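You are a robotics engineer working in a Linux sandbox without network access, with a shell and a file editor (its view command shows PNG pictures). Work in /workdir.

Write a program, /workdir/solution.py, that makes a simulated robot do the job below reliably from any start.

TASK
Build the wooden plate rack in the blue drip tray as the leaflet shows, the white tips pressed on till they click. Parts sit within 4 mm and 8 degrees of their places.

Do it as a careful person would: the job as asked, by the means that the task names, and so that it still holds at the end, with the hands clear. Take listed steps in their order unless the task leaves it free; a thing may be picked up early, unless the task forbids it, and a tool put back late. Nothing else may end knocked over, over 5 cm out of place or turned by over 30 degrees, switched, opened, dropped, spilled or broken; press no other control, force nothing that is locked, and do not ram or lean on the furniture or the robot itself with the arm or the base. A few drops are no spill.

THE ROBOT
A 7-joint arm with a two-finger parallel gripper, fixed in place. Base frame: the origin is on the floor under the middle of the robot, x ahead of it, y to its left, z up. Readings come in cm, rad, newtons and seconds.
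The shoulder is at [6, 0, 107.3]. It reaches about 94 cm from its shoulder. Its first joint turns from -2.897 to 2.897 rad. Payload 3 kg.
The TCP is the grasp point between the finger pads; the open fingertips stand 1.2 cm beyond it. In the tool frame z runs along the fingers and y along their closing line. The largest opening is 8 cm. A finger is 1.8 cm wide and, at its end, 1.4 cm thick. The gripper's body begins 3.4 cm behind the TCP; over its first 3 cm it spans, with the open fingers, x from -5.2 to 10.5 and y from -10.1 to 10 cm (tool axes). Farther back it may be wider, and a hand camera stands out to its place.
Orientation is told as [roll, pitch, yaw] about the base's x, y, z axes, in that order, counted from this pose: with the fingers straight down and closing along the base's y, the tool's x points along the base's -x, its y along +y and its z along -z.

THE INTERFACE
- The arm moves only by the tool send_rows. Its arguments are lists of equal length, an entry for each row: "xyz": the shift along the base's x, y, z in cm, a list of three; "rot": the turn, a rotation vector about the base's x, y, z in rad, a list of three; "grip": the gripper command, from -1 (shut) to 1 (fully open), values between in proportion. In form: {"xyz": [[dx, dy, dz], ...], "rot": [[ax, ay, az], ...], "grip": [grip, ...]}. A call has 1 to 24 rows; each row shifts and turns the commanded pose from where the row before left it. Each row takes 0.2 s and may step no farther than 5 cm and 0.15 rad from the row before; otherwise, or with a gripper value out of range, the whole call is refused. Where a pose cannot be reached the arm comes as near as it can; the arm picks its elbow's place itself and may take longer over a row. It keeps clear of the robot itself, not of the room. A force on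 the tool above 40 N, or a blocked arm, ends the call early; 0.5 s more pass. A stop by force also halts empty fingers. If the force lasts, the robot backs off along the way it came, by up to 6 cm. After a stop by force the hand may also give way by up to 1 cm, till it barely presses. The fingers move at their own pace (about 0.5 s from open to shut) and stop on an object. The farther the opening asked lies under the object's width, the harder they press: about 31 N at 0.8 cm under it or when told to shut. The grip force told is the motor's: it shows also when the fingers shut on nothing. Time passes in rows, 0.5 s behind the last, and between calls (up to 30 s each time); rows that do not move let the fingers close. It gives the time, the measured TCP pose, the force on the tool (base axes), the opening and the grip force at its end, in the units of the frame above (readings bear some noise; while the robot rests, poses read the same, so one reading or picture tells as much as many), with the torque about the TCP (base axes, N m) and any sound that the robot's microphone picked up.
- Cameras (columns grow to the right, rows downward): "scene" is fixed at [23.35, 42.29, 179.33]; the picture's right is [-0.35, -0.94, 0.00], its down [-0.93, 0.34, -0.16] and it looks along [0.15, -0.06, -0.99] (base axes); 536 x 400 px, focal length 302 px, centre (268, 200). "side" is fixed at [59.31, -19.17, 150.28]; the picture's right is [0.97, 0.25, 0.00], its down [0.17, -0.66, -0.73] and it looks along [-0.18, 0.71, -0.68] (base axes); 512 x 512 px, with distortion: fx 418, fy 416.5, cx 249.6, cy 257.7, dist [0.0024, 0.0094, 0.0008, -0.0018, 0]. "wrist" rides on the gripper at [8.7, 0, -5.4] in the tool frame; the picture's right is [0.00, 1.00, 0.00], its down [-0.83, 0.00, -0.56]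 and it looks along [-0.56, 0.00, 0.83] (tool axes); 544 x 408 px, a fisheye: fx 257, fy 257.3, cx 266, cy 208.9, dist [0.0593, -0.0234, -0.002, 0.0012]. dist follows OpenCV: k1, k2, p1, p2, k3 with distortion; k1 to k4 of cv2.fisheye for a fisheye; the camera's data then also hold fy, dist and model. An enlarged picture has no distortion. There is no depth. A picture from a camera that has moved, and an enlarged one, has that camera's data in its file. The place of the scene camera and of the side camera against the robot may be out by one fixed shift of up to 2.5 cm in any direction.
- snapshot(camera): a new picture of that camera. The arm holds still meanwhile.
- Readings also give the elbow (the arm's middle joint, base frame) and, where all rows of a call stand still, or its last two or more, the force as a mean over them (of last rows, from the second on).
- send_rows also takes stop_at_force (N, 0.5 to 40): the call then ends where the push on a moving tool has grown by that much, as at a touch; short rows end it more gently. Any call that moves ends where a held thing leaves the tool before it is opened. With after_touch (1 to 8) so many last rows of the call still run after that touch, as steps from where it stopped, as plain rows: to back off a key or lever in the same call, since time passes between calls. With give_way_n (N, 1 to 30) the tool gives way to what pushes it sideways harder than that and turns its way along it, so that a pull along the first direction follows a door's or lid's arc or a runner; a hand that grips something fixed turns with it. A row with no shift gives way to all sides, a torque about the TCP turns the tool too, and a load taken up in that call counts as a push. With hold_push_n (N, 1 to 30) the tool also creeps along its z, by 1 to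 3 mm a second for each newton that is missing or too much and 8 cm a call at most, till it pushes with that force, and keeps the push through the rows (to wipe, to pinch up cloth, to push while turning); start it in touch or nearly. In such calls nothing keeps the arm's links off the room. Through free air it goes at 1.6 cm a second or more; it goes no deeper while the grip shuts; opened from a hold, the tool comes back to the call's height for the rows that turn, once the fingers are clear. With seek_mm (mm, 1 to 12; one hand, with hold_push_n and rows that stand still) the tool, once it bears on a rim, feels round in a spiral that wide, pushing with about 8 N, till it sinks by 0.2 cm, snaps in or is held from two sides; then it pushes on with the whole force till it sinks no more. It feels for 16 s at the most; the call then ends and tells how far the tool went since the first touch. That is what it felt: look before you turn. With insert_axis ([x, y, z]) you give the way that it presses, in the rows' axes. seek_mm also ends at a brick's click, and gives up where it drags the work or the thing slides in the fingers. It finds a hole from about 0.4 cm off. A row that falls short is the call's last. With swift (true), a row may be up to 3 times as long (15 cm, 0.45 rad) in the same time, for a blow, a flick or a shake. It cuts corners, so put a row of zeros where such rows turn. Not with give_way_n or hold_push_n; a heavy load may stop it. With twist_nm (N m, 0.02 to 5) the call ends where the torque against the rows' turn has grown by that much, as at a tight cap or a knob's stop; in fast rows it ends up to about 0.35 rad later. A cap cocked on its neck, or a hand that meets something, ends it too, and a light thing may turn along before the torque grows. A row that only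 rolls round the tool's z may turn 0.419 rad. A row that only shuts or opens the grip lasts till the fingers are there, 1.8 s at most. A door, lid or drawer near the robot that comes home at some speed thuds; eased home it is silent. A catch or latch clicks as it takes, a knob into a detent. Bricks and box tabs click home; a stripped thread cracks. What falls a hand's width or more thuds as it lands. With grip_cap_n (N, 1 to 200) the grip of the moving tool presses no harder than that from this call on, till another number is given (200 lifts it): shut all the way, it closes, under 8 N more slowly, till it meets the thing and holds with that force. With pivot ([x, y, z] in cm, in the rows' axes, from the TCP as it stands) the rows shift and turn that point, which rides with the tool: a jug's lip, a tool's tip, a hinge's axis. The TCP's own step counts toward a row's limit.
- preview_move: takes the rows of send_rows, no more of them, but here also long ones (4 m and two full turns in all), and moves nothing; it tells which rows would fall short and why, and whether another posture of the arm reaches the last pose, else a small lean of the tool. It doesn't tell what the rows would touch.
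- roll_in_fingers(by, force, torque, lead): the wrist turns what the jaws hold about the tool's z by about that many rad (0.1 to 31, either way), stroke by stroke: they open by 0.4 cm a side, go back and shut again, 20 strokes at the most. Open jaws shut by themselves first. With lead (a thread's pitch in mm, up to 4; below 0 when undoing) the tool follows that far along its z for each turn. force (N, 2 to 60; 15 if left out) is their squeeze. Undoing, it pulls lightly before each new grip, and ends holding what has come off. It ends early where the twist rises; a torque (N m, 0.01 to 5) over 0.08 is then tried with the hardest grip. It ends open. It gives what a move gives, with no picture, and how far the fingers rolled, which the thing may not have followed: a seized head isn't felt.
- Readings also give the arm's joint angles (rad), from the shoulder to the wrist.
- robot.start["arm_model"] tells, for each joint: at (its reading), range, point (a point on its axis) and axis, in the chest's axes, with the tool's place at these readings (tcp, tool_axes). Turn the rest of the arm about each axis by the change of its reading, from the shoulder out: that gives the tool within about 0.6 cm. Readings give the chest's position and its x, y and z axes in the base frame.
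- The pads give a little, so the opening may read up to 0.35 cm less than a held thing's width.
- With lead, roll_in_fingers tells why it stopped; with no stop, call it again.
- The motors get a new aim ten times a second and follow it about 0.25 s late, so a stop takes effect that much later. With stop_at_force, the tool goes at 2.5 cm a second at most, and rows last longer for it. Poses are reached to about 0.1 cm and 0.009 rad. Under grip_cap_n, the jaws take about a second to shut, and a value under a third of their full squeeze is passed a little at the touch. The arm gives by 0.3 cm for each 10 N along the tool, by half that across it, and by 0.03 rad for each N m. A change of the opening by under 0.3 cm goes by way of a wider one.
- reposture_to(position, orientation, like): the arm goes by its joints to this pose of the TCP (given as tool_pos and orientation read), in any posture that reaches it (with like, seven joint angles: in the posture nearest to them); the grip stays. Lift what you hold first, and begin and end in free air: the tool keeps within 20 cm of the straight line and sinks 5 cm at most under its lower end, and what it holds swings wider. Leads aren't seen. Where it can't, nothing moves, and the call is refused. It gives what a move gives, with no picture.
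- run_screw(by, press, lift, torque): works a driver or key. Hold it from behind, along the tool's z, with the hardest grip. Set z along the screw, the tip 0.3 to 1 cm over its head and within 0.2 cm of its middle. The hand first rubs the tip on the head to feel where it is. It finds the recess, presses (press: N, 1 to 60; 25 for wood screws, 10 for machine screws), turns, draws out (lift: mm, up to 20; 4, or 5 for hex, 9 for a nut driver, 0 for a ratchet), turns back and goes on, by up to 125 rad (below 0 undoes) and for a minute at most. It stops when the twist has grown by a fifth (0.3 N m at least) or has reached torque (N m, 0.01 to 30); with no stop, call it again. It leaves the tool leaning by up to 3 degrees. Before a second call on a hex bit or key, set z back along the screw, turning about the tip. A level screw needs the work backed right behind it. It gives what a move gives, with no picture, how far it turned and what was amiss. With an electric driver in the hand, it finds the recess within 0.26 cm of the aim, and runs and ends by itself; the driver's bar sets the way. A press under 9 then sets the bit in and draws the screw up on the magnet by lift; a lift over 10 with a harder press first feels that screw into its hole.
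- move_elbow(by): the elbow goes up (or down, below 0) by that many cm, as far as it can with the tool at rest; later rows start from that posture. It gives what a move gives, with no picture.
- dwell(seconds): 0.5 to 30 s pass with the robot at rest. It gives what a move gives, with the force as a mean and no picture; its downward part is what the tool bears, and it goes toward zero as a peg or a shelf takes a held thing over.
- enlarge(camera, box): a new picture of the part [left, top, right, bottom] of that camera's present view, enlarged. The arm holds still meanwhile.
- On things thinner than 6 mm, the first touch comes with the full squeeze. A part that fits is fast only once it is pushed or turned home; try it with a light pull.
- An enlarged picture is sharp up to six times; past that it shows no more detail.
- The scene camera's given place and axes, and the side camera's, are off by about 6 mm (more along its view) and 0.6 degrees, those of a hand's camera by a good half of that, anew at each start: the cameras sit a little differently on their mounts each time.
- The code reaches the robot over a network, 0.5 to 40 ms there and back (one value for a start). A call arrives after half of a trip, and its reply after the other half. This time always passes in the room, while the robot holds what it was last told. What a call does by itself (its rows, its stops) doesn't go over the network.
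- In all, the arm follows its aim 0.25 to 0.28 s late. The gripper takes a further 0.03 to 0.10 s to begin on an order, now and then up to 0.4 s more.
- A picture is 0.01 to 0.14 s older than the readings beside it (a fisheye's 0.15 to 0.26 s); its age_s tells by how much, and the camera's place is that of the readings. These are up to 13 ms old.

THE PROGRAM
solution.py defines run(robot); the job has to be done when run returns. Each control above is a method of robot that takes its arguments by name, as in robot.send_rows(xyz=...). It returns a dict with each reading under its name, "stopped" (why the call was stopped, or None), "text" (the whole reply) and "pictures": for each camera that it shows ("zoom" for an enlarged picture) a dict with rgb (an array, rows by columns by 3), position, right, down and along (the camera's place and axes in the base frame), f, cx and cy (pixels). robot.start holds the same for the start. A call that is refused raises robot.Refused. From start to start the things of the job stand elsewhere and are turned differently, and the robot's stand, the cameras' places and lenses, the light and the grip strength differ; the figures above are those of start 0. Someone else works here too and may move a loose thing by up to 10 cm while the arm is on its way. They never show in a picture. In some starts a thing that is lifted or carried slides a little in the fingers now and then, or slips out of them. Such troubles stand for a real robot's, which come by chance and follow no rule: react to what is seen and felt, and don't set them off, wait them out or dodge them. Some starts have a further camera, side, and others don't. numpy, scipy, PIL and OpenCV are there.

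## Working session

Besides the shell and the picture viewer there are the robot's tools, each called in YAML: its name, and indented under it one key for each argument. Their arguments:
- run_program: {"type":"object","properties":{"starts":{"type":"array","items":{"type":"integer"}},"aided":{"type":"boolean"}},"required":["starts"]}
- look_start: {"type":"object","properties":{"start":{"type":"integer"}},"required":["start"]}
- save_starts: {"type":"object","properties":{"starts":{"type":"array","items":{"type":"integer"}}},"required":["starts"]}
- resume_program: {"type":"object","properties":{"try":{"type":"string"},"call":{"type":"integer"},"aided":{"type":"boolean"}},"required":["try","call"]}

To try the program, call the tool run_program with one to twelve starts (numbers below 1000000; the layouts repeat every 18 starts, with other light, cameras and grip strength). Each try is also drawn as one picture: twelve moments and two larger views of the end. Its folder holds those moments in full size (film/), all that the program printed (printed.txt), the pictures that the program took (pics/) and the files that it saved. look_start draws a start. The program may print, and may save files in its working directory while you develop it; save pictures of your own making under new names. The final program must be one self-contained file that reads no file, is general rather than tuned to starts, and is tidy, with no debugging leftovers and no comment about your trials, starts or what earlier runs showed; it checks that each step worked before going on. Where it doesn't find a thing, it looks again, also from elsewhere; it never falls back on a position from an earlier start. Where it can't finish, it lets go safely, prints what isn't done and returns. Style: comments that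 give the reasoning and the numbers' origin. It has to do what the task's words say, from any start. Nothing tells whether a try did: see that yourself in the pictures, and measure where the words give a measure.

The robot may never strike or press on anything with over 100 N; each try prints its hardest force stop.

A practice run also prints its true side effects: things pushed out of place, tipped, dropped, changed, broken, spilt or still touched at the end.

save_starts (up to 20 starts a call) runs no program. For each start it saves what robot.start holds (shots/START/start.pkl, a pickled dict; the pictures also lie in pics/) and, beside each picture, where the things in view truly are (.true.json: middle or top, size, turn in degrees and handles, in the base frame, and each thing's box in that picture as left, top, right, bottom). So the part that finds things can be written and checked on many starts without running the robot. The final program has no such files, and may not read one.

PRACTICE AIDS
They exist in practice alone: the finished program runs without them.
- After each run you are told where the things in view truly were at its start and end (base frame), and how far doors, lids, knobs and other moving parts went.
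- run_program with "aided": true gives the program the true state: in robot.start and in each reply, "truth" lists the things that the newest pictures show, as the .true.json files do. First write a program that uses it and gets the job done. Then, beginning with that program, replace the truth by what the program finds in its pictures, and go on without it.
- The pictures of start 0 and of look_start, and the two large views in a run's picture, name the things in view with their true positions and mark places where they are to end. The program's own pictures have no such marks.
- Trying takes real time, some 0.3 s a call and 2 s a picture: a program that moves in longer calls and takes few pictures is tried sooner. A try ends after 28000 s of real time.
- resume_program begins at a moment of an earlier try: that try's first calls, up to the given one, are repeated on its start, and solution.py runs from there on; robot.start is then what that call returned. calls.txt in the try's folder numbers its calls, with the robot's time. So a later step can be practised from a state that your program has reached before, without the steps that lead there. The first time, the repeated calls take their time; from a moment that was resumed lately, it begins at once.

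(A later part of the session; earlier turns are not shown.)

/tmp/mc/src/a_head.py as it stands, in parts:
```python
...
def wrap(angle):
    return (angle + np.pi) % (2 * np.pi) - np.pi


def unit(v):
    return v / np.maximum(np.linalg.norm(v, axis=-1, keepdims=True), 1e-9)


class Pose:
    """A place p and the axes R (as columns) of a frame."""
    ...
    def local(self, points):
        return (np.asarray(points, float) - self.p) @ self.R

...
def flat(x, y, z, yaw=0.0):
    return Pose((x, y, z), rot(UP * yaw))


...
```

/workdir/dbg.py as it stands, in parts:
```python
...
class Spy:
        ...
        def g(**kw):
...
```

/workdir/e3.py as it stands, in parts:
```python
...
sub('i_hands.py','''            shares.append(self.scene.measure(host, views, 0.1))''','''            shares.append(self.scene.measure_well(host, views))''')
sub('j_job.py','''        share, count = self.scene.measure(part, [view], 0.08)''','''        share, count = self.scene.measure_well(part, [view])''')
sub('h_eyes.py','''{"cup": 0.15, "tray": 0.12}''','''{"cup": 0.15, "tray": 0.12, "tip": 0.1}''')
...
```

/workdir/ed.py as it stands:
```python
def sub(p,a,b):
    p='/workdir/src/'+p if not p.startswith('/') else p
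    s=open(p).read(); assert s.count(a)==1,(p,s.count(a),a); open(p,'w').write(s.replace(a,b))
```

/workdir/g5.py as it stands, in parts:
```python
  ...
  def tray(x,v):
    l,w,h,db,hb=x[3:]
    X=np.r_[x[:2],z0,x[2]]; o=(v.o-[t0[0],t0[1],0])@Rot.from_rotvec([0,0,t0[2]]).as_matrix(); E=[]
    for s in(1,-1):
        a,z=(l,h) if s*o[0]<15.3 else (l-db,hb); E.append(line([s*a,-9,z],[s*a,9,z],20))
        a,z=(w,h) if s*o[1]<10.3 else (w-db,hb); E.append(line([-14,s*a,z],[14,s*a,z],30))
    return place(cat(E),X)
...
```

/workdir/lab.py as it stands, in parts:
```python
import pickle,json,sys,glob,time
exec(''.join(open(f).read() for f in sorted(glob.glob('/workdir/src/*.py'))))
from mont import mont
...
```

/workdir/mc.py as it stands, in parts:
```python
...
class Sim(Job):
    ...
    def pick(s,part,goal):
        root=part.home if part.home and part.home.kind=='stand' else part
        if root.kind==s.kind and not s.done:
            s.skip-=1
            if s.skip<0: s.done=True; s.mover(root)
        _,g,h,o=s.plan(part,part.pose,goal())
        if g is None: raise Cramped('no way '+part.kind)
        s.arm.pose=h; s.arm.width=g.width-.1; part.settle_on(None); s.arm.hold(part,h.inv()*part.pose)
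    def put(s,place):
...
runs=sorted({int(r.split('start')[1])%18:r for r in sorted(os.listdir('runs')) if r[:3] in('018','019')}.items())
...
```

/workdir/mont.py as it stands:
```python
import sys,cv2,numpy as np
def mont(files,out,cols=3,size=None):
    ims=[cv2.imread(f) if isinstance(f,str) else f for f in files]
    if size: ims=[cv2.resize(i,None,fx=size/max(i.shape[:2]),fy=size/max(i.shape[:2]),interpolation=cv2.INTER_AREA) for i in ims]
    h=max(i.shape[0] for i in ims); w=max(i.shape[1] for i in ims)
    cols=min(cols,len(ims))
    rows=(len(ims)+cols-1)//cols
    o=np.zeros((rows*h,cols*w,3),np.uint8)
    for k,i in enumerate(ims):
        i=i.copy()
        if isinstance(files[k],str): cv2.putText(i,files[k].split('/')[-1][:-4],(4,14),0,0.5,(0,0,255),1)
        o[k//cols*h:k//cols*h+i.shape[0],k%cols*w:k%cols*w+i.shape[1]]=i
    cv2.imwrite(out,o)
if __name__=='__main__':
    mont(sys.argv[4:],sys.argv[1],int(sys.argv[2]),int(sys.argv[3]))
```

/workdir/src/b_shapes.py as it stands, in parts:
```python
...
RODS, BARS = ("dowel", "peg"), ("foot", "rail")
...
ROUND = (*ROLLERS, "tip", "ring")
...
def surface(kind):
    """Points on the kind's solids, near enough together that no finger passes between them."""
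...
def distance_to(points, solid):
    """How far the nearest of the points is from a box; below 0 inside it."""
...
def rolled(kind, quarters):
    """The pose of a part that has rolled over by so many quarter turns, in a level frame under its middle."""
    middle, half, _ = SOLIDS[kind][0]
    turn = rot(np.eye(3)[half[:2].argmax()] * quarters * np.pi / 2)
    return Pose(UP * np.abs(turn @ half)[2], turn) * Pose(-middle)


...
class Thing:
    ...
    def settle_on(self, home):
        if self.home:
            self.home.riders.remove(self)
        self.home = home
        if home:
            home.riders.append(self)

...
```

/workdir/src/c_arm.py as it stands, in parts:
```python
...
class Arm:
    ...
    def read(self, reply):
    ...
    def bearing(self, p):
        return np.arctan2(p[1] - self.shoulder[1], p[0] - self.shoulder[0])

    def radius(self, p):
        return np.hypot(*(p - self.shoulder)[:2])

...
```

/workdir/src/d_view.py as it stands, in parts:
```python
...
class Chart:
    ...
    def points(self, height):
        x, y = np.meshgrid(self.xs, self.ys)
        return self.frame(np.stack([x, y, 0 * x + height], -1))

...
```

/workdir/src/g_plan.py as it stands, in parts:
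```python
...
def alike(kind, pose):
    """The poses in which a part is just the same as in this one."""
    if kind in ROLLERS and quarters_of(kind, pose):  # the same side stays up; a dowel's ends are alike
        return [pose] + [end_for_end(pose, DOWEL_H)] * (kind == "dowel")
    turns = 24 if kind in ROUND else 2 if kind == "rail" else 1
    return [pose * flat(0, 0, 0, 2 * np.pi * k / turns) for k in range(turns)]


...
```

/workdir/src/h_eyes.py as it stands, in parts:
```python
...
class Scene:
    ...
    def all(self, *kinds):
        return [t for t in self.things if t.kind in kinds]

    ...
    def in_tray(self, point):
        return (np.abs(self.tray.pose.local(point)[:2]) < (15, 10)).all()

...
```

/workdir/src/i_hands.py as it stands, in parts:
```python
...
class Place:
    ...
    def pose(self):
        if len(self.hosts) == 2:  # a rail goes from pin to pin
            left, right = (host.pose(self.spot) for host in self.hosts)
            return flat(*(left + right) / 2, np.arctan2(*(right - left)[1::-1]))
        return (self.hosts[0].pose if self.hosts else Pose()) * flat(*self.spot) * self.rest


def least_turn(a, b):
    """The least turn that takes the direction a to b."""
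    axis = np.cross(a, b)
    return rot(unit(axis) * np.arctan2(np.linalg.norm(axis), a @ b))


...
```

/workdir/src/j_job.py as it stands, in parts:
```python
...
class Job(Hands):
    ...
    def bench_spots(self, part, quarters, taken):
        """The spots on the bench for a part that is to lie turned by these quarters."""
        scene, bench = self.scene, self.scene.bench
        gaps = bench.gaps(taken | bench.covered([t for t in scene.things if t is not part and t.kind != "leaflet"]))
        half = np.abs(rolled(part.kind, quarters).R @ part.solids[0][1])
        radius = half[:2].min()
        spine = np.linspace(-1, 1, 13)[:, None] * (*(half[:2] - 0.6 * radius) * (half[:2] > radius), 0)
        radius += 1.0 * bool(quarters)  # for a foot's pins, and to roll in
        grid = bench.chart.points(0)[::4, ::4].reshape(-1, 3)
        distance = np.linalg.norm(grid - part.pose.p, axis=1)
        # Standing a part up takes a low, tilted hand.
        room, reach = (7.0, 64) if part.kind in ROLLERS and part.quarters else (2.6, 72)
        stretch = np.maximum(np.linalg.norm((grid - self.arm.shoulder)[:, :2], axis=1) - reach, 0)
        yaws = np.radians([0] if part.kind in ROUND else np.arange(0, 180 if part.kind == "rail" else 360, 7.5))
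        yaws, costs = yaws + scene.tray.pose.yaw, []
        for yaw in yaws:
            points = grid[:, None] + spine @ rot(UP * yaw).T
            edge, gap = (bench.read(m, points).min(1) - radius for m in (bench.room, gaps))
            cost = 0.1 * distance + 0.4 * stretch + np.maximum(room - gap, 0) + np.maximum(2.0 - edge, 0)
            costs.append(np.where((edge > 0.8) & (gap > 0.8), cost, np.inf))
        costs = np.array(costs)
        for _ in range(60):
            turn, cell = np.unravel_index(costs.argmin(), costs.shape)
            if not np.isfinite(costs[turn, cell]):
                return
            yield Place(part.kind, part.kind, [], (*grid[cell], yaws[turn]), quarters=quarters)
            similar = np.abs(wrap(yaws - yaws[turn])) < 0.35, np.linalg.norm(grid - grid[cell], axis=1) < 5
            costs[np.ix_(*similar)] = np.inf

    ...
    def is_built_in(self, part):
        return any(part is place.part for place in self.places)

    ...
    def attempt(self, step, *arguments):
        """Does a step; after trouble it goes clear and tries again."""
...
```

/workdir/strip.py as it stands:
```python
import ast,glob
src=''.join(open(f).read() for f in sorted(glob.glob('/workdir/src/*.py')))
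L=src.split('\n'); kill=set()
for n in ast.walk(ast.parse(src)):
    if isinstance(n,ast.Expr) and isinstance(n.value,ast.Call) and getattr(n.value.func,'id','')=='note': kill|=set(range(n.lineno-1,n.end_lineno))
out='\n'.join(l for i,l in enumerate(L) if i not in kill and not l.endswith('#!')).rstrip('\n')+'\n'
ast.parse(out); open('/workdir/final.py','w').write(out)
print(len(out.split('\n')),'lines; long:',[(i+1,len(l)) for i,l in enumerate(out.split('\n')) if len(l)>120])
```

```bash
cd /workdir && cp -r src old/src7 && cat > e_.py <<'EOF'
from ed import sub
sub('j_job.py','''        yaws = np.radians([0] if part.kind in ROUND else np.arange(0, 180 if part.kind == "rail" else 360, 7.5))
        yaws, costs = yaws + scene.tray.pose.yaw, []
''','''        step = 7.5 if part.kind in BARS else 60 if quarters else 360
        yaws, costs = np.radians(np.arange(0, 180 if part.kind == "rail" else 360, step)) + scene.tray.pose.yaw, []
''')
EOF
python3 e_.py; export OMP_NUM_THREADS=1; (timeout 560 python3 t33.py 0 4 > o3.txt 2>&1 &) ; timeout 560 python3 t33.py 1 4 > o4.txt 2>&1; sleep 5; cat o3.txt o4.txt
```

```text
0 0 False r 83 yaw -105 [] {'Trouble: there is no way to take the cup.'} 15
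0 1 False r 95 yaw -148 [] {'Trouble: there is no way to take the cup.'} 5
0 2 True r 79 yaw 83 [('aside', 'cup'), ('aside', 'cup')] set() 39
0 3 True r 87 yaw 148 [] set() 1
4 0 False r 93 yaw -120 [] {'Trouble: there is no way to take the cup.'} 4
4 1 False r 96 yaw 24 [] {'Trouble: there is no way to take the cup.'} 4
4 2 True r 89 yaw -157 [('aside', 'cup')] {'Trouble: there is no way to take the cup.'} 6
4 3 True r 83 yaw -124 [('aside', 'cup')] set() 7
8 0 True r 75 yaw 166 [('aside', 'cup')] set() 33
8 1 True r 65 yaw -160 ['drag', ('aside', 'cup')] set() 32
1 0 True r 60 yaw 50 [] set() 2
1 1 True r 58 yaw 100 [] set() 2
1 2 True r 54 yaw 38 [('aside', 'cup')] set() 28
1 3 True r 59 yaw 160 [('aside', 'cup')] set() 45
5 0 False r 87 yaw 71 [] {'Trouble: there is no way to take the cup.'} 5
5 1 True r 90 yaw 15 [('aside', 'cup'), ('aside', 'cup')] set() 12
5 2 False r 88 yaw -109 [] {'Trouble: there is no way to take the cup.'} 5
5 3 False r 95 yaw -37 [] {'Trouble: there is no way to take the cup.'} 4
9 0 False r 88 yaw 106 [] {'Trouble: there is no way to take the cup.'} 5
9 1 True r 84 yaw -144 [('aside', 'cup')] set() 6
9 2 False r 89 yaw -104 [] {'Trouble: there is no way to take the cup.'} 4
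9 3 False r 83 yaw -100 [] {'Trouble: there is no way to take the cup.'} 7
13 0 True r 90 yaw 180 [('aside', 'cup')] set() 5
13 1 False r 89 yaw -140 [] {'Trouble: there is no way to take the cup.'} 6
13 2 True r 86 yaw -151 [('aside', 'cup')] set() 5
13 3 True r 92 yaw 177 [] set() 1
17 0 True r 80 yaw 101 [('aside', 'cup')] set() 8
17 1 True r 77 yaw 33 [('aside', 'cup')] set() 14
17 2 True r 82 yaw 115 [] set() 1
17 3 True r 88 yaw -168 [] set() 1
13 20
```

```bash
cd /workdir && cat > t34.py <<'EOF'
from mc import *
import copy
tot=ok=0
for lay,run in runs[int(sys.argv[1])::int(sys.argv[2])]:
    j=Sim(run,0,'none'); n=6 if lay%2 else 14
    with contextlib.redirect_stdout(io.StringIO()):
        for place in j.places[:n]:
            j.attempt(j.bring,place)
            if place.name.startswith("dowel 5"): j.attempt(j.return_tray)
    sc=j.scene; kind=j.places[n].kind; rng=np.random.default_rng(lay)
    free=[t for t in sc.all(kind) if not j.is_built_in(t)]; rod_=free[0]; idx=sc.things.index(rod_); old=rod_.pose
    pts=np.vstack([o.points() for o in sc.things if o is not rod_])
    for k in range(3):
        for _ in range(300):
            a=rng.uniform(0,2*np.pi); d=rng.uniform(2,14); new=flat(*(old.p[:2]+d*np.array([np.cos(a),np.sin(a)])),sc.bench.top,rng.uniform(0,2*np.pi))*rolled(kind,1)
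            if distance_to(new.local(pts),rod_.solids[0])>.1 and sc.bench.read(sc.bench.room,new(surface(kind))).min()>0 and not sc.in_tray(new((0,0,4.5))): break
        j2=copy.deepcopy(j); j2.scene.snapshot=lambda:None
        c=j2.scene.things[idx]; c.settle_on(None); c.pose=new; out=io.StringIO(); t0=time.time(); r=round(j2.arm.radius(c.centre))
        with contextlib.redirect_stdout(out):
            try: j2.attempt(j2.bring,j2.places[n]); good=j2.places[n].part is c
            except GivenUp: good=False
        tot+=1; ok+=good
        print(lay,kind,k,good,'r',r,'yaw',round(np.degrees(wrap(np.arctan2(*new.R[1::-1,2])-j2.arm.bearing(new.p)))),j2.log[len(j.log):],set(out.getvalue().split('\n'))-{''},round(time.time()-t0),flush=True)
print(ok,tot)
EOF
export OMP_NUM_THREADS=1; (timeout 500 python3 t34.py 0 4 > o3.txt 2>&1 &) ; timeout 500 python3 t34.py 3 4 > o4.txt 2>&1; sleep 45; cat o3.txt o4.txt
```

```text
0 peg 0 False r 66 yaw -106 [] set() 5
0 peg 1 False r 81 yaw 76 [] set() 1
0 peg 2 True r 81 yaw 117 [] set() 1
4 peg 0 False r 87 yaw -117 [] set() 1
4 peg 1 False r 90 yaw 28 [] set() 1
4 peg 2 False r 81 yaw -153 [] set() 2
8 peg 0 True r 53 yaw -92 [('aside', 'peg')] set() 13
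8 2 True r 77 yaw -27 [('aside', 'cup')] set() 40
8 3 True r 75 yaw 18 [('aside', 'cup')] set() 28
12 0 True r 91 yaw -38 [('aside', 'cup'), ('aside', 'cup')] {'Trouble: there is no way to take the cup.'} 16
12 1 True r 84 yaw -155 [('aside', 'cup')] set() 11
12 2 False r 87 yaw 81 [] {'Trouble: there is no way to take the cup.'} 6
12 3 False r 91 yaw 33 [] {'Trouble: there is no way to take the cup.'} 6
16 0 True r 83 yaw -115 [('aside', 'cup'), ('aside', 'cup')] set() 7
16 1 False r 87 yaw -97 [] {'Trouble: there is no way to take the cup.'} 3
16 2 True r 83 yaw 139 [('aside', 'cup')] set() 13
16 3 False r 90 yaw -135 [] {'Trouble: there is no way to take the cup.'} 5
12 20
3 dowel 0 True r 64 yaw 16 [('aside', 'dowel')] set() 20
3 dowel 1 True r 65 yaw 80 [('aside', 'dowel')] {'Trouble: the dowel cannot be put down as it is held.'} 6
3 dowel 2 True r 62 yaw 83 [('aside', 'dowel')] {'Trouble: the dowel cannot be put down as it is held.'} 6
7 dowel 0 True r 65 yaw -132 [('aside', 'dowel')] {'Trouble: the dowel cannot be put down as it is held.'} 5
7 dowel 1 True r 59 yaw 116 [] set() 3
7 dowel 2 False r 62 yaw -176 [('aside', 'dowel'), ('aside', 'dowel'), ('aside', 'dowel'), ('aside', 'dowel'), ('aside', 'dowel'), ('aside', 'dowel')] {'Trouble: the dowel cannot be put down as it is held.'} 21
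11 dowel 0 False r 62 yaw -139 [] set() 6
11 dowel 1 False r 62 yaw -133 [] set() 6
11 dowel 2 True r 55 yaw -63 [('aside', 'dowel')] {'Trouble: the dowel cannot be put down as it is held.'} 5
15 dowel 0 True r 49 yaw 23 [] set() 2
15 dowel 1 True r 67 yaw -165 [('aside', 'dowel'), ('aside', 'dowel'), ('aside', 'dowel')] {'Trouble: the dowel cannot be put down as it is held.'} 19
15 dowel 2 True r 44 yaw -113 [] set() 3
9 12
```

```bash
cd /workdir && python3 - <<'EOF'
s=open('mc.py').read()
s=s.replace("s.arm.pose=h; s.arm.width=g.width-.1;","part.pose=min(alike(part.kind,part.pose),key=lambda p:np.abs((p*g.pose).R-h.R).sum())\n        if g.span>g.width:\n            sq=np.cross(h.R[:,1],part.pose.R[:,1]); part.pose=Pose(part.centre,least_turn(part.pose.R[:,2],unit(sq*(sq@part.pose.R[:,2]))))*Pose(-part.centre)*part.pose\n        s.arm.pose=h; s.arm.width=g.width-.1;")
open('mc.py','w').write(s)
s=open('t34.py').read()
s=s.replace("try: j2.attempt(j2.bring,j2.places[n]); good=j2.places[n].part is c","try:\n                for pl in j2.places[n:16]:\n                    j2.attempt(j2.bring,pl); good=pl.part is c\n                    if good: break")
open('t34.py','w').write(s)
s=open('lab.py').read()
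s=s.replace("glob.glob('/workdir/src/*.py')","glob.glob('/workdir/'+__import__('os').environ.get('SRC','src')+'/*.py')",1)
open('lab.py','w').write(s)
EOF
export OMP_NUM_THREADS=1; (SRC=old/src7 timeout 560 python3 t34.py 0 3 > o5.txt 2>&1 &) ; timeout 560 python3 t34.py 0 3 > o6.txt 2>&1; sleep 10; cat o5.txt; echo; cat o6.txt
```

```text
0 peg 0 False r 66 yaw -106 [] {'Trouble: there is no way to take the peg.'} 81
0 peg 1 False r 81 yaw 76 [('aside', 'cup')] {'Trouble: there is no room to set the peg aside.'} 62
0 peg 2 True r 81 yaw 117 [] set() 1
3 dowel 0 True r 64 yaw 16 [('aside', 'dowel')] set() 39
3 dowel 1 True r 65 yaw 80 [] set() 2
3 dowel 2 True r 62 yaw 83 [] set() 2
6 peg 0 False r 64 yaw 18 [] {'Trouble: there is no way to take the peg.'} 46

0 peg 0 False r 66 yaw -106 [] {'Trouble: there is no way to take the peg.'} 76
0 peg 1 True r 81 yaw 76 [('aside', 'cup'), ('aside', 'peg')] set() 7
0 peg 2 True r 81 yaw 117 [] set() 1
3 dowel 0 True r 64 yaw 16 [('aside', 'dowel')] set() 13
3 dowel 1 True r 65 yaw 80 [] set() 2
3 dowel 2 True r 62 yaw 83 [] set() 2
6 peg 0 False r 64 yaw 18 [] {'Trouble: there is no way to take the peg.'} 45
6 peg 1 True r 67 yaw 105 [('aside', 'peg')] set() 15
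6 peg 2 True r 83 yaw -175 [] set() 1
9 dowel 0 True r 52 yaw 167 [('aside', 'dowel')] set() 7
9 dowel 1 True r 56 yaw 93 [] set() 2
9 dowel 2 True r 73 yaw -117 [('aside', 'dowel')] set() 5
12 peg 0 True r 83 yaw -35 [('aside', 'peg')] set() 7
12 peg 1 True r 79 yaw 128 [] set() 1
12 peg 2 False r 91 yaw 123 [] {'Trouble: there is no way to take the peg.'} 5
15 dowel 0 True r 49 yaw 23 [] set() 2
15 dowel 1 True r 67 yaw -165 [('aside', 'dowel')] set() 9
15 dowel 2 True r 44 yaw -113 [] set() 2
15 18
```

```bash
cd /workdir && python3 strip.py && python3 names.py final.py; cat src/c_arm.py src/d_view.py src/e_fit.py | grep -v "#!$"
```

```text
2365 lines; long: []
undefined set()
unused set() set()
# ---------------------------------------------------------------------------------------------
# The arm

class Arm:
    """Absolute moves on top of the robot's relative rows."""

    def __init__(self, robot):
        self.robot = robot
        self.held = self.seat = None  # the part in the fingers, and its pose in the tool frame
        self.sounds = ""
        self.read(robot.start)
        self.opening = self.width
        model = robot.start["arm_model"]
        points = np.array(model["point"], float)
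        self.shoulder = points[0] + robot.start["chest position"]
        self.upper_arm, self.forearm = np.linalg.norm(points[3] - points[1]), np.linalg.norm(points[5] - points[3])
        wrist = (points[5] - model["tcp"]) @ np.array(model["tool_axes"]).T
        self.wrist_back, self.wrist_aside = -wrist[2], np.hypot(wrist[0], wrist[1])
        low, high = model["range"][6]  # the last joint reads (bearing from the shoulder - yaw)
        self.yaw_range = (-high, -low)
        # The sixth joint's reading falls as the hand bends outward.
        self.most_bend = self.bend(self.pose) + robot.start["joint angles"][5] - model["range"][5][0]

    def read(self, reply):
        self.reply = reply
        roll, tilt, yaw = reply["orientation"]
        self.pose = hand_pose(reply["tool_pos"], yaw, tilt, roll)
        self.width = reply["width"]
        self.sounds += str(reply.get("heard", ""))
        self.hold(self.held, self.seat)
        return reply

    def hold(self, part, seat=None):
        self.held, self.seat = part, seat
        if part:
            part.move_to(self.pose * seat)

    def bearing(self, p):
        return np.arctan2(p[1] - self.shoulder[1], p[0] - self.shoulder[0])

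    def radius(self, p):
        return np.hypot(*(p - self.shoulder)[:2])

    def outward(self, p):
        return unit((p - self.shoulder) * (1, 1, 0))

    def twist(self, pose):
        """The hand's yaw against its bearing, counted within the last joint's range."""
        middle = np.mean(self.yaw_range)
        return middle + wrap(hand_angles(pose)[0] - self.bearing(pose.p) - middle)

    def slack(self, pose):
        """How far the arm is from full stretch at this pose; below 0 it is out of reach."""
        q = pose.p - self.wrist_back * pose.R[:, 2] - self.shoulder
        along = q @ pose.R[:, 2]
        across = np.sqrt(max(q @ q - along ** 2, 0))
        return self.upper_arm + self.forearm - np.hypot(along, across - self.wrist_aside)

    def bend(self, pose):
        """By how much more than the forearm the hand points outward, with the elbow up."""
        out, z = self.outward(pose.p), pose.R[:, 2]
        lean = np.arctan2(z @ out, -z[2])
        q = pose.p - self.wrist_back * z - self.wrist_aside * (np.cos(lean) * out + np.sin(lean) * UP) - self.shoulder
        d = np.linalg.norm(q)
        at_wrist = np.arccos(min((self.forearm ** 2 + d ** 2 - self.upper_arm ** 2) / (2 * self.forearm * d), 1))
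        return lean - np.arctan2(q @ out, -q[2]) + at_wrist

    def wrist_allows(self, pose, margin):
        """True if the last two joints stay this far from their ends."""
        low, high = self.yaw_range
        return low + margin <= self.twist(pose) <= high - margin and self.bend(pose) <= self.most_bend - margin / 2

    def send(self, rows, **options):
        """Runs rows of (shift, turn), 24 to a call. True unless the robot stopped early."""
        grip = float(np.clip(self.opening / 4 - 1, -1, 1))
        for first in range(0, len(rows), 24):
            batch = rows[first:first + 24]
            self.read(self.robot.send_rows(xyz=[[float(v) for v in r[0]] for r in batch],
                                           rot=[[float(v) for v in r[1]] for r in batch],
                                           grip=[grip] * len(batch), **options))
            if self.held and self.width < 0.4:  # the thinnest thing held, a pin, reads 0.7
                part, self.held = self.held, None
                raise Lost(part, "has slipped out of the fingers")
            if self.reply["stopped"]:
                return False
        return True

    def route(self, a, b, step=3.5):
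        """Poses from a to b on a straight line; the yaw goes the way that the last joint allows."""
        angles = [hand_angles(a), hand_angles(b)]
        bearing = self.bearing(a.p)
        angles[0][0] = bearing + self.twist(a)
        angles[1][0] = bearing + wrap(self.bearing(b.p) - bearing) + self.twist(b)
        turn = angles[1] - angles[0]
        n = int(max(np.ceil(np.linalg.norm(b.p - a.p) / step), np.ceil(np.abs(turn).sum() / 0.145), 1))
        return [hand_pose(a.p + (b.p - a.p) * k / n, *(angles[0] + turn * k / n)) for k in range(1, n + 1)]

    def detour(self, start, end, is_clear):
        """Stops from start to end: straight, or nearer the shoulder if reach or is_clear demand it."""
        for inset in (0, 6, 12, 20):
            inner = [p.shifted(-inset * self.outward(p.p)) for p in (start, end) if inset]
            stops = [start, *inner, end]
            way = [p for a, b in zip(stops, stops[1:]) for p in self.route(a, b)]
            if all(self.slack(p) > 0.3 and is_clear(p) for p in way[:-1]):
                break
        return stops

    def move(self, *goals, step=3.5, rest=0, **options):
        """Goes through the goals, then rests for so many rows."""
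        poses = [self.pose]
        for goal in goals:
            poses += self.route(poses[-1], goal, step)
        rows = [(b.p - a.p, rotvec(b.R @ a.R.T)) for a, b in zip(poses, poses[1:])]
        return self.send(rows + [(np.zeros(3), np.zeros(3))] * rest, **options)

    def trim(self, goal, within=0.04):
        """Takes out what the joints' friction leaves of a move (about 0.1 cm and 0.01 rad)."""
        for _ in range(2):
            miss, turn = goal.p - self.pose.p, rotvec(goal.R @ self.pose.R.T)
            if np.linalg.norm(miss[:2]) <= within and abs(miss[2]) <= 0.15 and np.linalg.norm(turn) <= 0.008:
                break
            if not self.move(goal, rest=1):
                return False
        return True

    def grip(self, opening):
        self.opening = opening
        return self.send([(np.zeros(3), np.zeros(3))] * 2)


# ---------------------------------------------------------------------------------------------
# Pictures

def colours(rgb):
    """Brightness, redness and yellowness as log ratios: light and colour cast only shift them."""
    r, g, b = np.moveaxis(np.log(np.asarray(rgb, np.float32) + 8), -1, 0)
    return np.stack([(r + g + b) / 3, r - g, g - b], -1)


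def camera_pose(picture):
    axes = np.stack([picture["right"], picture["down"], picture["along"]], 1)
    return Pose(picture["position"], Rotation.from_matrix(axes).as_matrix())


class Mount:
    """The hand camera in the tool frame: as the robot tells it, and as calibrated."""

    SPREAD = (0.4, 0.4, 0.5, 0.008, 0.008, 0.008)  # how far off it may sit, by the data sheet

    def __init__(self, tool, picture):
        self.told = self.true = tool.inv() * camera_pose(picture)
        self.doubt = 0.45  # how far off the hand may show in a picture

    def error(self):
        off = self.told.inv() * self.true
        return np.concatenate([off.p, rotvec(off.R)])


class View:
    """A picture with its camera. That of the hand camera follows the mount's calibration."""

    def __init__(self, picture, mount=None, tcp=None, opening=0.0):
        self.picture, self.mount, self.opening = picture, mount, opening
        self.colours = cv2.GaussianBlur(colours(picture["rgb"]), (0, 0), 0.8)
        self.fixed, self.is_enlarged = camera_pose(picture), picture.get("model") != "fisheye"
        if mount:
            # The camera's axes are told ten times more finely than the tool's orientation.
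            self.tool = Pose(tcp, self.fixed.R @ mount.told.R.T)

    @property
    def camera(self):
        return self.tool * self.mount.true if self.mount else self.fixed

    def project(self, points, camera=None):
        return to_pixels(self.picture, (camera or self.camera).local(points))

    def shows(self, points):
        """Which points lie in the picture and not behind the hand."""
        height, width = self.colours.shape[:2]
        local = self.camera.local(points)
        u, v = to_pixels(self.picture, local).T
        seen = (u > 3) & (u < width - 4) & (v > 3) & (v < height - 4)
        seen &= local[:, 2] > 0.5 * np.linalg.norm(local, axis=1)  # the fisheye ends at 60 degrees
        if self.mount:
            fingers, body = hand_solids(self.opening)
            points, eye = self.tool.local(points), self.mount.true.p
            # Only sight lines that lean toward the fingers by over 40 degrees can meet the hand.
            low = np.flatnonzero(seen & (eye[0] - points[:, 0] > 0.84 * (points[:, 2] - eye[2])))
            for solid in fingers + body[:1]:
                seen[low] &= ~blocked(eye, points[low], solid, self.mount.doubt)
        return seen

    def sample(self, pixels):
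        pixels = pixels.astype(np.float32)
        return cv2.remap(self.colours, pixels[..., 0], pixels[..., 1], cv2.INTER_CUBIC,
                         borderMode=cv2.BORDER_REPLICATE)


def to_pixels(picture, local):
    x, y, z = np.moveaxis(local, -1, 0)
    if picture.get("model") == "fisheye":
        r = np.hypot(x, y) + 1e-9
        a = np.arctan2(r, z)
        scale = a * (1 + sum(k * a ** (2 * i + 2) for i, k in enumerate(picture["dist"]))) / r
    else:
        scale = 1 / np.maximum(z, 1e-3)
    return np.stack([picture["cx"] - 0.5 + picture["f"] * x * scale,
                     picture["cy"] - 0.5 + picture.get("fy", picture["f"]) * y * scale], -1)


class Chart:
    """A level grid on which pictures are laid out as if seen from straight above."""

    def __init__(self, frame, half_x, half_y, cell):
        self.frame, self.cell = frame, cell
        self.xs, self.ys = np.arange(-half_x, half_x, cell), np.arange(-half_y, half_y, cell)

    def points(self, height):
        x, y = np.meshgrid(self.xs, self.ys)
        return self.frame(np.stack([x, y, 0 * x + height], -1))

    def cells(self, points):
        return (self.frame.local(points)[..., :2] - (self.xs[0], self.ys[0])) / self.cell

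    def shade(self, things, eye, height):
        """Where the things show when the view from eye is laid out at this height."""
        mask = np.zeros((len(self.ys), len(self.xs)), np.uint8)
        for corners in [c for thing in things for c in thing.corners().reshape(-1, 8, 3)]:
            stretch = (eye[2] - self.frame.p[2] - height) / np.maximum(eye[2] - corners[:, 2:], 1.0)
            outline = np.rint(self.cells(eye + (corners - eye) * stretch)).astype(np.int32)
            cv2.fillConvexPoly(mask, cv2.convexHull(outline), 1)
        return cv2.dilate(mask, np.ones((3, 3), np.uint8)) > 0

    def lay(self, views, height, known=()):
        """The colours at this height over the frame, and where a view shows them past known things."""
        points = self.points(height)
        total, weights = 0.0, 1e-12
        for view in views:
            rays = view.camera.p - points
            # Near and steep views count far more: they are sharper, and less is hidden in them.
            weight = (rays[..., 2] / (rays ** 2).sum(-1)) ** 4 * 1e6
            weight = weight * view.shows(points.reshape(-1, 3)).reshape(weight.shape)
            weight = weight * ~self.shade(known, view.camera.p, height)
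            total = total + view.sample(view.project(points)) * weight[..., None]
            weights = weights + weight
        return (total / weights[..., None]).astype(np.float32), weights > 1e-9

    def pose_at(self, column, row, yaw=0.0):
        return self.frame * flat(self.xs[0] + column * self.cell, self.ys[0] + row * self.cell, 0, yaw)


def rough_tray(view, frame, half):
    """The blue patch that is most like the tray, at the frame's height: (likeness, pose) or None."""
    chart = Chart(frame, half, half, 0.4)
    image, seen = chart.lay([view], 1.0)
    outlines, best = [], None
    for limit in (-0.45, -0.33, -0.22, -0.12):  # glare and colour cast make the blue paler
        patches = ((image[..., 1] + image[..., 2] < limit) & seen).astype(np.uint8)
        patches = cv2.morphologyEx(patches, cv2.MORPH_OPEN, np.ones((2, 2), np.uint8))
        outlines += cv2.findContours(patches, cv2.RETR_EXTERNAL, cv2.CHAIN_APPROX_SIMPLE)[0]
    for outline in outlines:
        (column, row), sides, angle = cv2.minAreaRect(outline)
        long, short = max(sides) * chart.cell, min(sides) * chart.cell
        if short < 9:
            continue
        scale = np.sqrt(30.6 * 20.6 / (long * short))
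        filled = cv2.contourArea(outline) / (sides[0] * sides[1])
        likeness = filled - abs(np.log(long / short / (30.6 / 20.6))) - abs(np.log(scale))
        if best is None or likeness > best[0]:
            best = likeness, chart.pose_at(column - 0.5, row - 0.5, np.radians(angle + 90 * (sides[0] < sides[1])))
    return best


# ---------------------------------------------------------------------------------------------
# Fitting edge models to pictures

def visible_edges(thing, view, others):
    """The thing's edge points (in its frame) that nothing hides in this view, and their directions."""
    eye = view.camera.p
    points, along = thing.edges(thing.pose.local(eye))
    world = thing.pose(points)
    seen = view.shows(world)
    for other in others:
        if other is not thing and seen.any() and other.may_hide(eye, world[seen]):
            margin = -0.08 if other is thing.home or other.kind == "tray" else 0.06
            for solid in other.solids:
                seen &= ~blocked(other.pose.local(eye), other.pose.local(world), solid, margin)
    if len(thing.solids) > 1 and thing.kind != "tray":
        for solid in thing.solids:
            seen &= ~blocked(thing.pose.local(eye), points, solid, -0.15)
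    return points[seen], along[seen]


class Profiles:
    """How strong an edge the picture has at each distance across each point of a model's edges."""

    STEP = 0.5  # px

    def __init__(self, thing, view, others, reach):
        self.thing, self.view = thing, view
        self.points, along = visible_edges(thing, view, others)
        if len(self.points) < 6:
            self.points = self.points[:0]
            return
        self.start = view.project(thing.pose(self.points))
        along = unit(view.project(thing.pose(self.points + 0.01 * along)) - self.start)
        self.across = along[:, ::-1] * (-1, 1)
        self.scale = np.linalg.norm(self.slopes(), axis=1)  # px to a cm
        # An enlarged picture is the blurrier the more it is enlarged.
        self.blur = float(np.clip(view.picture["f"] / 900, 1, 2))
        n = int(min(reach * self.scale.max(), 90) / self.STEP + 8 * self.blur)
        self.offsets = np.arange(-n, n + 1) * self.STEP
        lines = self.start[:, None] + self.offsets[:, None] * self.across[:, None]
        values = np.mean([view.sample(lines + k * self.blur * along[:, None]) for k in (-1.5, 0, 1.5)], 0)
        change = gaussian_filter1d(values, self.blur, axis=1, order=1) * self.blur / self.STEP
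        # The tray's own shading is as strong as its outline, so only its colour counts.
        strength = (np.abs(change[..., 1] + change[..., 2]) * 0.5 if thing.kind == "tray"
                    else np.linalg.norm(change * (1, 2, 1.5), axis=2))
        self.raw = strength
        # A change of 1.5 % a pixel is about what grain and the wood's figure give.
        self.strength = strength ** 2 / (strength ** 2 + 0.02 ** 2)
        self.peaks = (strength >= np.roll(strength, 1, 1)) & (strength > np.roll(strength, -1, 1))
        self.peaks[:, [0, -1]] = False

    def slopes(self):
        """How each point moves across its edge in the picture as it moves in the world."""
        world, camera = self.thing.pose(self.points), self.view.camera
        here = self.view.project(world, camera)
        return np.stack([((self.view.project(world + 0.01 * axis, camera) - here) * self.across).sum(1) / 0.01
                         for axis in np.eye(3)], 1)

    def jacobian(self, frame, slopes):
        arms = self.thing.pose(self.points) - frame.p
        return np.hstack([slopes @ frame.R, np.cross(arms, slopes) @ frame.R])

    def misses(self, width):
        """For each point: the way in px to its likeliest edge within about width cm, and its weight."""
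        now = ((self.view.project(self.thing.pose(self.points)) - self.start) * self.across).sum(1)
        window = np.maximum(width * self.scale, 1.2 * self.blur)
        merit = self.peaks * self.strength * np.exp(-0.5 * ((self.offsets - now[:, None]) / window[:, None]) ** 2)
        best = np.clip(merit.argmax(1), 1, len(self.offsets) - 2)
        rows = np.arange(len(best))
        a, b, c = (self.raw[rows, best + k] for k in (-1, 0, 1))
        found = self.offsets[best] + self.STEP * np.clip(0.5 * (a - c) / np.minimum(a - 2 * b + c, -1e-9), -1, 1)
        miss = found - now
        return miss, merit[rows, best] / (1 + (2 * miss / window) ** 2)


class Freedom:
    """Things that may shift and turn together, by about `spread` along and about a frame's axes."""

    def __init__(self, things, frame, spread):
        self.things, self.frame, self.spread = things, frame, np.array(spread, float)
        self.moved = {t for thing in things for t in thing.family()}
        self.gone = np.zeros(6)

    def step(self, by):
        moved = self.frame.nudged(by)
        for thing in self.moved:
            thing.pose = moved * (self.frame.inv() * thing.pose)
        self.frame, self.gone = moved, self.gone + by


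def search(freedom, views, others):
    """Tries a grid of steps in the three freest directions, so that the fit starts on the right edges."""
    size = max(np.linalg.norm(t.corners() - freedom.frame.p, axis=1).max() for t in freedom.things)
    travel = 2 * freedom.spread * (1, 1, 1, size, size, size)
    axes = np.argsort(-travel)[:3]
    counts = np.clip(np.ceil(travel[axes] / 0.08), 0, 9).astype(int)
    steps = np.zeros((np.prod(2 * counts + 1), 6))
    steps[:, axes] = np.array(list(itertools.product(*[np.arange(-n, n + 1) / max(n, 1) for n in counts])))
    likely = -0.01 * (steps ** 2).sum(1)
    steps *= 2 * freedom.spread
    pitch = (travel[axes] / np.maximum(counts, 1)).max()
    total, count = 0.0, 0
    for thing, view in itertools.product(freedom.things, views):
        edges = Profiles(thing, view, others, 1.5 * travel.max())
        if len(edges.points):
            soft = max(0.4 * pitch * np.median(edges.scale), 0.7) / edges.STEP
            ridge = gaussian_filter1d(edges.strength * edges.peaks, soft, axis=1) * 2.5 * soft
            ridge = np.minimum(ridge, 1)
            moves = edges.jacobian(freedom.frame, edges.slopes()).astype(np.float32) @ steps.T.astype(np.float32)
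            index = np.clip(np.rint(moves / edges.STEP).astype(np.int32) + ridge.shape[1] // 2, 0, ridge.shape[1] - 1)
            total, count = total + np.take_along_axis(ridge, index, 1).sum(0), count + len(ridge)
    if count:
        freedom.step(steps[np.argmax(total / count + likely)])


def fit(freedoms, views, others, mount=None, widths=(0.15, 0.08, 0.04, 0.03)):
    """Least squares on the edges, in ever narrower windows; with a mount, that is fitted too.

    Returns for each thing the share of its visible edge points that lie on an edge, and their number.
    """
    things = list(dict.fromkeys(t for f in freedoms for t in f.things))
    spread = np.concatenate([f.spread for f in freedoms] + [Mount.SPREAD] * bool(mount))
    free = spread > 0
    edges = [Profiles(t, v, others, 3 * widths[0]) for t in things for v in views]
    edges = [e for e in edges if len(e.points)]
    for width in np.repeat(widths, 2) if edges else ():
        rows, misses = [], []
        for e in edges:
            slopes = e.slopes()
            miss, weight = e.misses(width)
            # Neighbouring points err alike, so each counts as good to only 1 px and 0.3 mm.
            weight = np.sqrt(weight) / np.hypot(e.blur, 0.03 * e.scale)
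            blocks = [e.jacobian(f.frame, slopes) * (e.thing in f.moved) for f in freedoms]
            if mount:
                blocks.append(-e.jacobian(e.view.camera, slopes))
            rows.append(np.hstack(blocks)[:, free] * weight[:, None])
            misses.append(miss * weight)
        gone = np.concatenate([f.gone for f in freedoms] + ([mount.error()] if mount else []))
        step = np.zeros(len(spread))
        step[free] = np.linalg.lstsq(np.vstack(rows + [np.diag(1 / spread[free])]),
                                     np.concatenate(misses + [-gone[free] / spread[free]]), rcond=None)[0]
        for k, freedom in enumerate(freedoms):
            freedom.step(step[6 * k:6 * k + 6])
        if mount:
            mount.true = mount.true.nudged(step[-6:])
    weights = {t: np.concatenate([e.misses(0.08)[1] for e in edges if e.thing is t] + [[]]) for t in things}
    return {t: (w.mean() if len(w) else 0.0, len(w)) for t, w in weights.items()}


def scan_along(thing, views, others):
    """Slides a bar along itself, and turns a foot end for end, to where it matches best.

    Its long edges match at any such pose, and its holes at each pitch, so a fit can't do this.
    """
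    start = thing.pose
    axis = start.R[:, thing.solids[0][1].argmax()]

    def score(pose):
        thing.pose = pose
        edges = [Profiles(thing, view, others, 0.4) for view in views]
        # Only what a shift moves across counts: holes, pins and ends.
        return sum((e.misses(0.2)[1] - 0.4) @ (np.abs(unit(e.slopes()) @ axis) > 0.3) for e in edges if len(e.points))

    poses = [start.shifted(shift * axis) * flat(0, 0, 0, turn) for shift in np.arange(-10.5, 10.6, 0.125)
             for turn in ((0, np.pi) if thing.kind == "foot" else (0,))]
    thing.pose = start
    other = np.array([thing.gone_from(pose) > 0.3 for pose in poses])
    # A hole has some 25 edge points; another pose has to explain a good part of one more.
    scores = np.array([score(pose) for pose in poses]) - 8 * other
    thing.pose = start
    note("scan", thing.kind, scores[~other].max(), scores[other].max())
    if other[scores.argmax()]:
        thing.move_to(poses[scores.argmax()])


def on_bench(thing, shift, turn, helpers=()):
    """The freedom of a thing that stands on something level."""
    turn *= thing.kind not in ROUND or thing.quarters > 0
    frame = flat(*thing.pose(thing.middle * UP), thing.pose.yaw)
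    return Freedom([thing, *helpers], frame, (shift, shift, 0, 0, 0, turn))


def locate(freedom, views, others):
    """Search, then fit. Returns the share of edge points that match, and their number."""
    search(freedom, views, others)
    scores = np.array(list(fit([freedom], views, others).values()))
    count = scores[:, 1].sum()
    return scores[:, 0] @ scores[:, 1] / max(count, 1), count
```

```bash
cd /workdir && cat src/f_find.py | grep -v "#!$"
```

```text
# ---------------------------------------------------------------------------------------------
# Finding things

def ramp(values, low, high):
    return np.clip((values - low) / (high - low), 0, 1)


# How well a colour, taken against the bench's, suits a part. Beech is about 0.09 redder than
# the bench, and white is 0.25 less red and yellow together.
def wooden(c):
    return ramp(c[..., 1], 0.015, 0.065) * ramp(c[..., 2], 0.36, 0.28)  # but no yellow cloth


def whitish(c):
    tint = c[..., 1] + c[..., 2]
    return ramp(tint, -0.04, -0.15) * ramp(tint, -0.6, -0.42) * ramp(c[..., 0], -0.35, -0.15)


def blue(c):
    return ramp(c[..., 1] + c[..., 2], -0.3, -0.5)


def bright(c):
    return np.clip(c[..., 0], -0.7, 0.15) / 0.7 * (np.abs(c[..., 1] + c[..., 2]) < 0.15)


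def creamy(c):
    """The cup's wall, lit from above, is 0.09 less red and yellow together than the bench."""
    tint = c[..., 1] + c[..., 2]
    return ramp(tint, -0.03, -0.07) * ramp(tint, -0.22, -0.16) * ramp(c[..., 0], -0.45, -0.25)


def pale_wood(c):
    """A dowel is far redder and yellower than the bench, and a little brighter and yellower than a stand."""
    return np.clip(2 * np.maximum(c[..., 0], -0.35) + 8 * (c[..., 1] + c[..., 2]), 0, 1.8) * (c[..., 2] < 0.3)


def bare(c):
    return (np.abs(c[..., 1]) < 0.045) & (np.abs(c[..., 2]) < 0.1) & (c[..., 1] + c[..., 2] > -0.13)


def slab_pattern(half_x, half_y):
    """A rectangle that has the colour, between four strips that lack it."""
    def regions(x, y):
        x, y = np.abs(x) - half_x, np.abs(y) - half_y
        return [((x < -0.1) & (y < -0.1), 1.0),
                ((np.abs(x - 0.9) < 0.5) & (y < 0), -0.5), ((np.abs(y - 0.9) < 0.5) & (x < 0), -0.5)]
    return regions


def round_pattern(*bands):
    return lambda x, y: [((np.hypot(x, y) >= low) & (np.hypot(x, y) < high), w) for low, high, w in bands]


def leaflet_pattern(x, y):
    """The white margin along the leaflet's lower edge, with none before it or beside it."""
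    along = np.abs(x) < 21.3
    return [(along & (y > 0.2) & (y < 1.4), 1.0), (along & (y < -0.3) & (y > -1.5), -0.7),
            (~along & (np.abs(x) < 24) & (y > 0) & (y < 1.4), -0.3)]


# Kind: the height of what is looked for, its colour, its pattern, its reach, and the turns to try.
HALF_TURN = np.radians(np.arange(0, 180, 2.0))
PATTERNS = {
    "tray": (1.0, blue, slab_pattern(15.3, 10.3), 20.0, HALF_TURN),
    "stand": (STAND_H, wooden, slab_pattern(4.2, 6.8), 9.5, HALF_TURN[::2]),
    "rail": (RAIL_H, wooden, slab_pattern(14.3, 1.1), 16.0, HALF_TURN),
    "foot": (FOOT_H, wooden, slab_pattern(1.0, 9.85), 11.5, HALF_TURN),
    "dowel": (0.5, pale_wood, slab_pattern(0.49, DOWEL_H / 2), 6.0, HALF_TURN[::2]),  # these two as they lie
    "peg": (0.5, wooden, slab_pattern(0.49, PEG_H / 2), 7.6, HALF_TURN[::2]),
    "tip": (1.1, whitish, round_pattern((0, 0.7, 1.0), (1.4, 2.2, -1.3)), 2.4, [0.0]),
    "cup": (CUP_H, bright, round_pattern((0, 2.2, -1.0), (2.45, 2.85, 1.0)), 3.0, [0.0]),
    "lying cup": (3.5, creamy, slab_pattern(2.8, CUP_H / 2), 7.4, HALF_TURN[::2]),
    "leaflet": (0.0, whitish, leaflet_pattern, 24.5, np.radians(np.arange(-30, 31, 1.5))),
}


def candidates(kind, chart, views, bench, known, count):
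    """The poses on the chart that best match the kind's pattern, each with its likeness (up to 1)."""
    height, colour, regions, reach, turns = PATTERNS[kind]
    image, seen = chart.lay(views, height, [t for t in known if t.kind not in ("tray", "ring")])
    values = (colour(image - bench.colour) * seen).astype(np.float32)
    n = int(reach / chart.cell)
    x, y = np.meshgrid(*[np.arange(-n, n + 1) * chart.cell] * 2)
    scores = []
    for turn in turns:
        c, s = np.cos(turn), np.sin(turn)
        kernel = sum(mask * weight / mask.sum() for mask, weight in regions(c * x + s * y, c * y - s * x))
        scores.append(cv2.filter2D(values, -1, kernel.astype(np.float32), borderType=cv2.BORDER_CONSTANT))
    best, which = np.max(scores, 0), np.argmax(scores, 0)
    if bench.plain is not None and kind == "tip":  # cloths and the leaflet have white patches too
        best *= ramp(bench.read(bench.plain, chart.points(0)), 0.1, 0.7)
    found = []
    for _ in range(count):
        row, column = np.unravel_index(best.argmax(), best.shape)
        found.append((min(best[row, column], 1.0), chart.pose_at(column, row, turns[which[row, column]])))
        cv2.circle(best, (int(column), int(row)), int(1.8 / chart.cell), -1.0, -1)
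    return found


def find(kind, bench, views, others):
    """The best thing of this kind on the bench that is none of the others, and its merit."""
    best = None, 0.0
    for likeness, pose in candidates(kind, bench.chart, views, bench, others, 6):
        if likeness <= best[1]:
            break
        # Only its hole and its pins tell which way round a foot lies.
        for turn in (0.0, np.pi) if kind == "foot" else (0.0,):
            lean = Pose(R=rot((-LEAFLET_LEAN * (kind == "leaflet"), 0, 0)))
            thing = Thing(kind, pose * flat(0, 0, 0, turn) * lean)
            share, count = locate(on_bench(thing, 0.25, 0.012), views, others)
            if count >= 10 and likeness * share > best[1]:
                best = thing, likeness * share
    return best


class Bench:
    """The bench's colour, and a map of where its top is free of anything but the job's parts."""

    def __init__(self, tray, views):
        self.top = tray.pose.p[2]
        self.chart = Chart(tray.pose * flat(0, -2, 0), 58, 33, 0.25)
        image, seen = Chart(self.chart.frame, 28, 16, 0.5).lay(views, 0.0, [tray])
        self.colour = np.median(image[seen], 0)
        self.room = self.plain = None

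    def map(self, views, things):
        """Notes for each cell how far it is to the bench's edge, the leaflet or a cloth."""
        parts = [t for t in things if t.kind != "leaflet"]
        image, seen = self.chart.lay(views, 0.0, parts)
        hidden = np.any([self.chart.shade(parts, view.camera.p, 0.0) for view in views], 0)
        free = np.where(seen, bare(image - self.colour), hidden).astype(np.uint8)
        self.plain = cv2.blur(free.astype(np.float32), (21, 21))
        # Specks as small as a tip are no clutter, and neither is the hem round a known part.
        free = cv2.morphologyEx(free, cv2.MORPH_OPEN, cv2.getStructuringElement(cv2.MORPH_ELLIPSE, (7, 7)))
        free = cv2.morphologyEx(free, cv2.MORPH_CLOSE, cv2.getStructuringElement(cv2.MORPH_ELLIPSE, (15, 15)))
        labels = cv2.connectedComponents(free)[1]
        free = labels == labels[len(labels) // 2, labels.shape[1] // 2]
        self.room = self.gaps(~np.pad(free, 1))[1:-1, 1:-1]

    def covered(self, things):
        """The cells under these things."""
        return self.chart.shade(things, self.chart.frame.p + 1e4 * UP, 0.0)

    def gaps(self, cells):
        """How far each cell is from the nearest of these."""
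        return cv2.distanceTransform((~cells).astype(np.uint8), cv2.DIST_L2, 3) * self.chart.cell

    def read(self, grid, points):
        column, row = np.moveaxis(np.rint(self.chart.cells(points)).astype(int), -1, 0)
        return grid[np.clip(row, 0, len(grid) - 1), np.clip(column, 0, grid.shape[1] - 1)]


def brightness_along(thing, views, others, heights):
    """The median brightness on a rod's axis at these heights, wherever it shows."""
    found = []
    for view in views:
        points = thing.pose(np.outer(heights, UP))
        seen = view.shows(points)
        for other in others:
            if other is not thing and other.kind in ("dowel", "peg", "cup"):
                seen &= ~blocked(other.pose.local(view.camera.p), other.pose.local(points), other.solids[0], 0.1)
        found += list(view.sample(view.project(points)[None])[0, seen])
    return np.median(found, 0) if found else np.full(3, np.nan)


def slot_contrast(cup, views):
    """How much darker than its wall the darkest line is, on the upper side of a lying cup near its bottom.

    The drain slots run from 1.3 to 5.9 over the bottom, so they don't reach the same band at the other end.
    """
    turn, z = np.meshgrid(np.arctan2(*cup.pose.R[2, 1::-1]) + np.linspace(-0.6, 0.6, 25), np.linspace(1.6, 2.6, 5))
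    points = cup.pose(np.stack([2.8 * np.cos(turn), 2.8 * np.sin(turn), z], -1))
    bands = [view.sample(view.project(points))[..., 0].mean(0) for view in views if view.shows(points[2]).all()]
    return np.median([np.median(band) - band.min() for band in bands] or [0.0])
```

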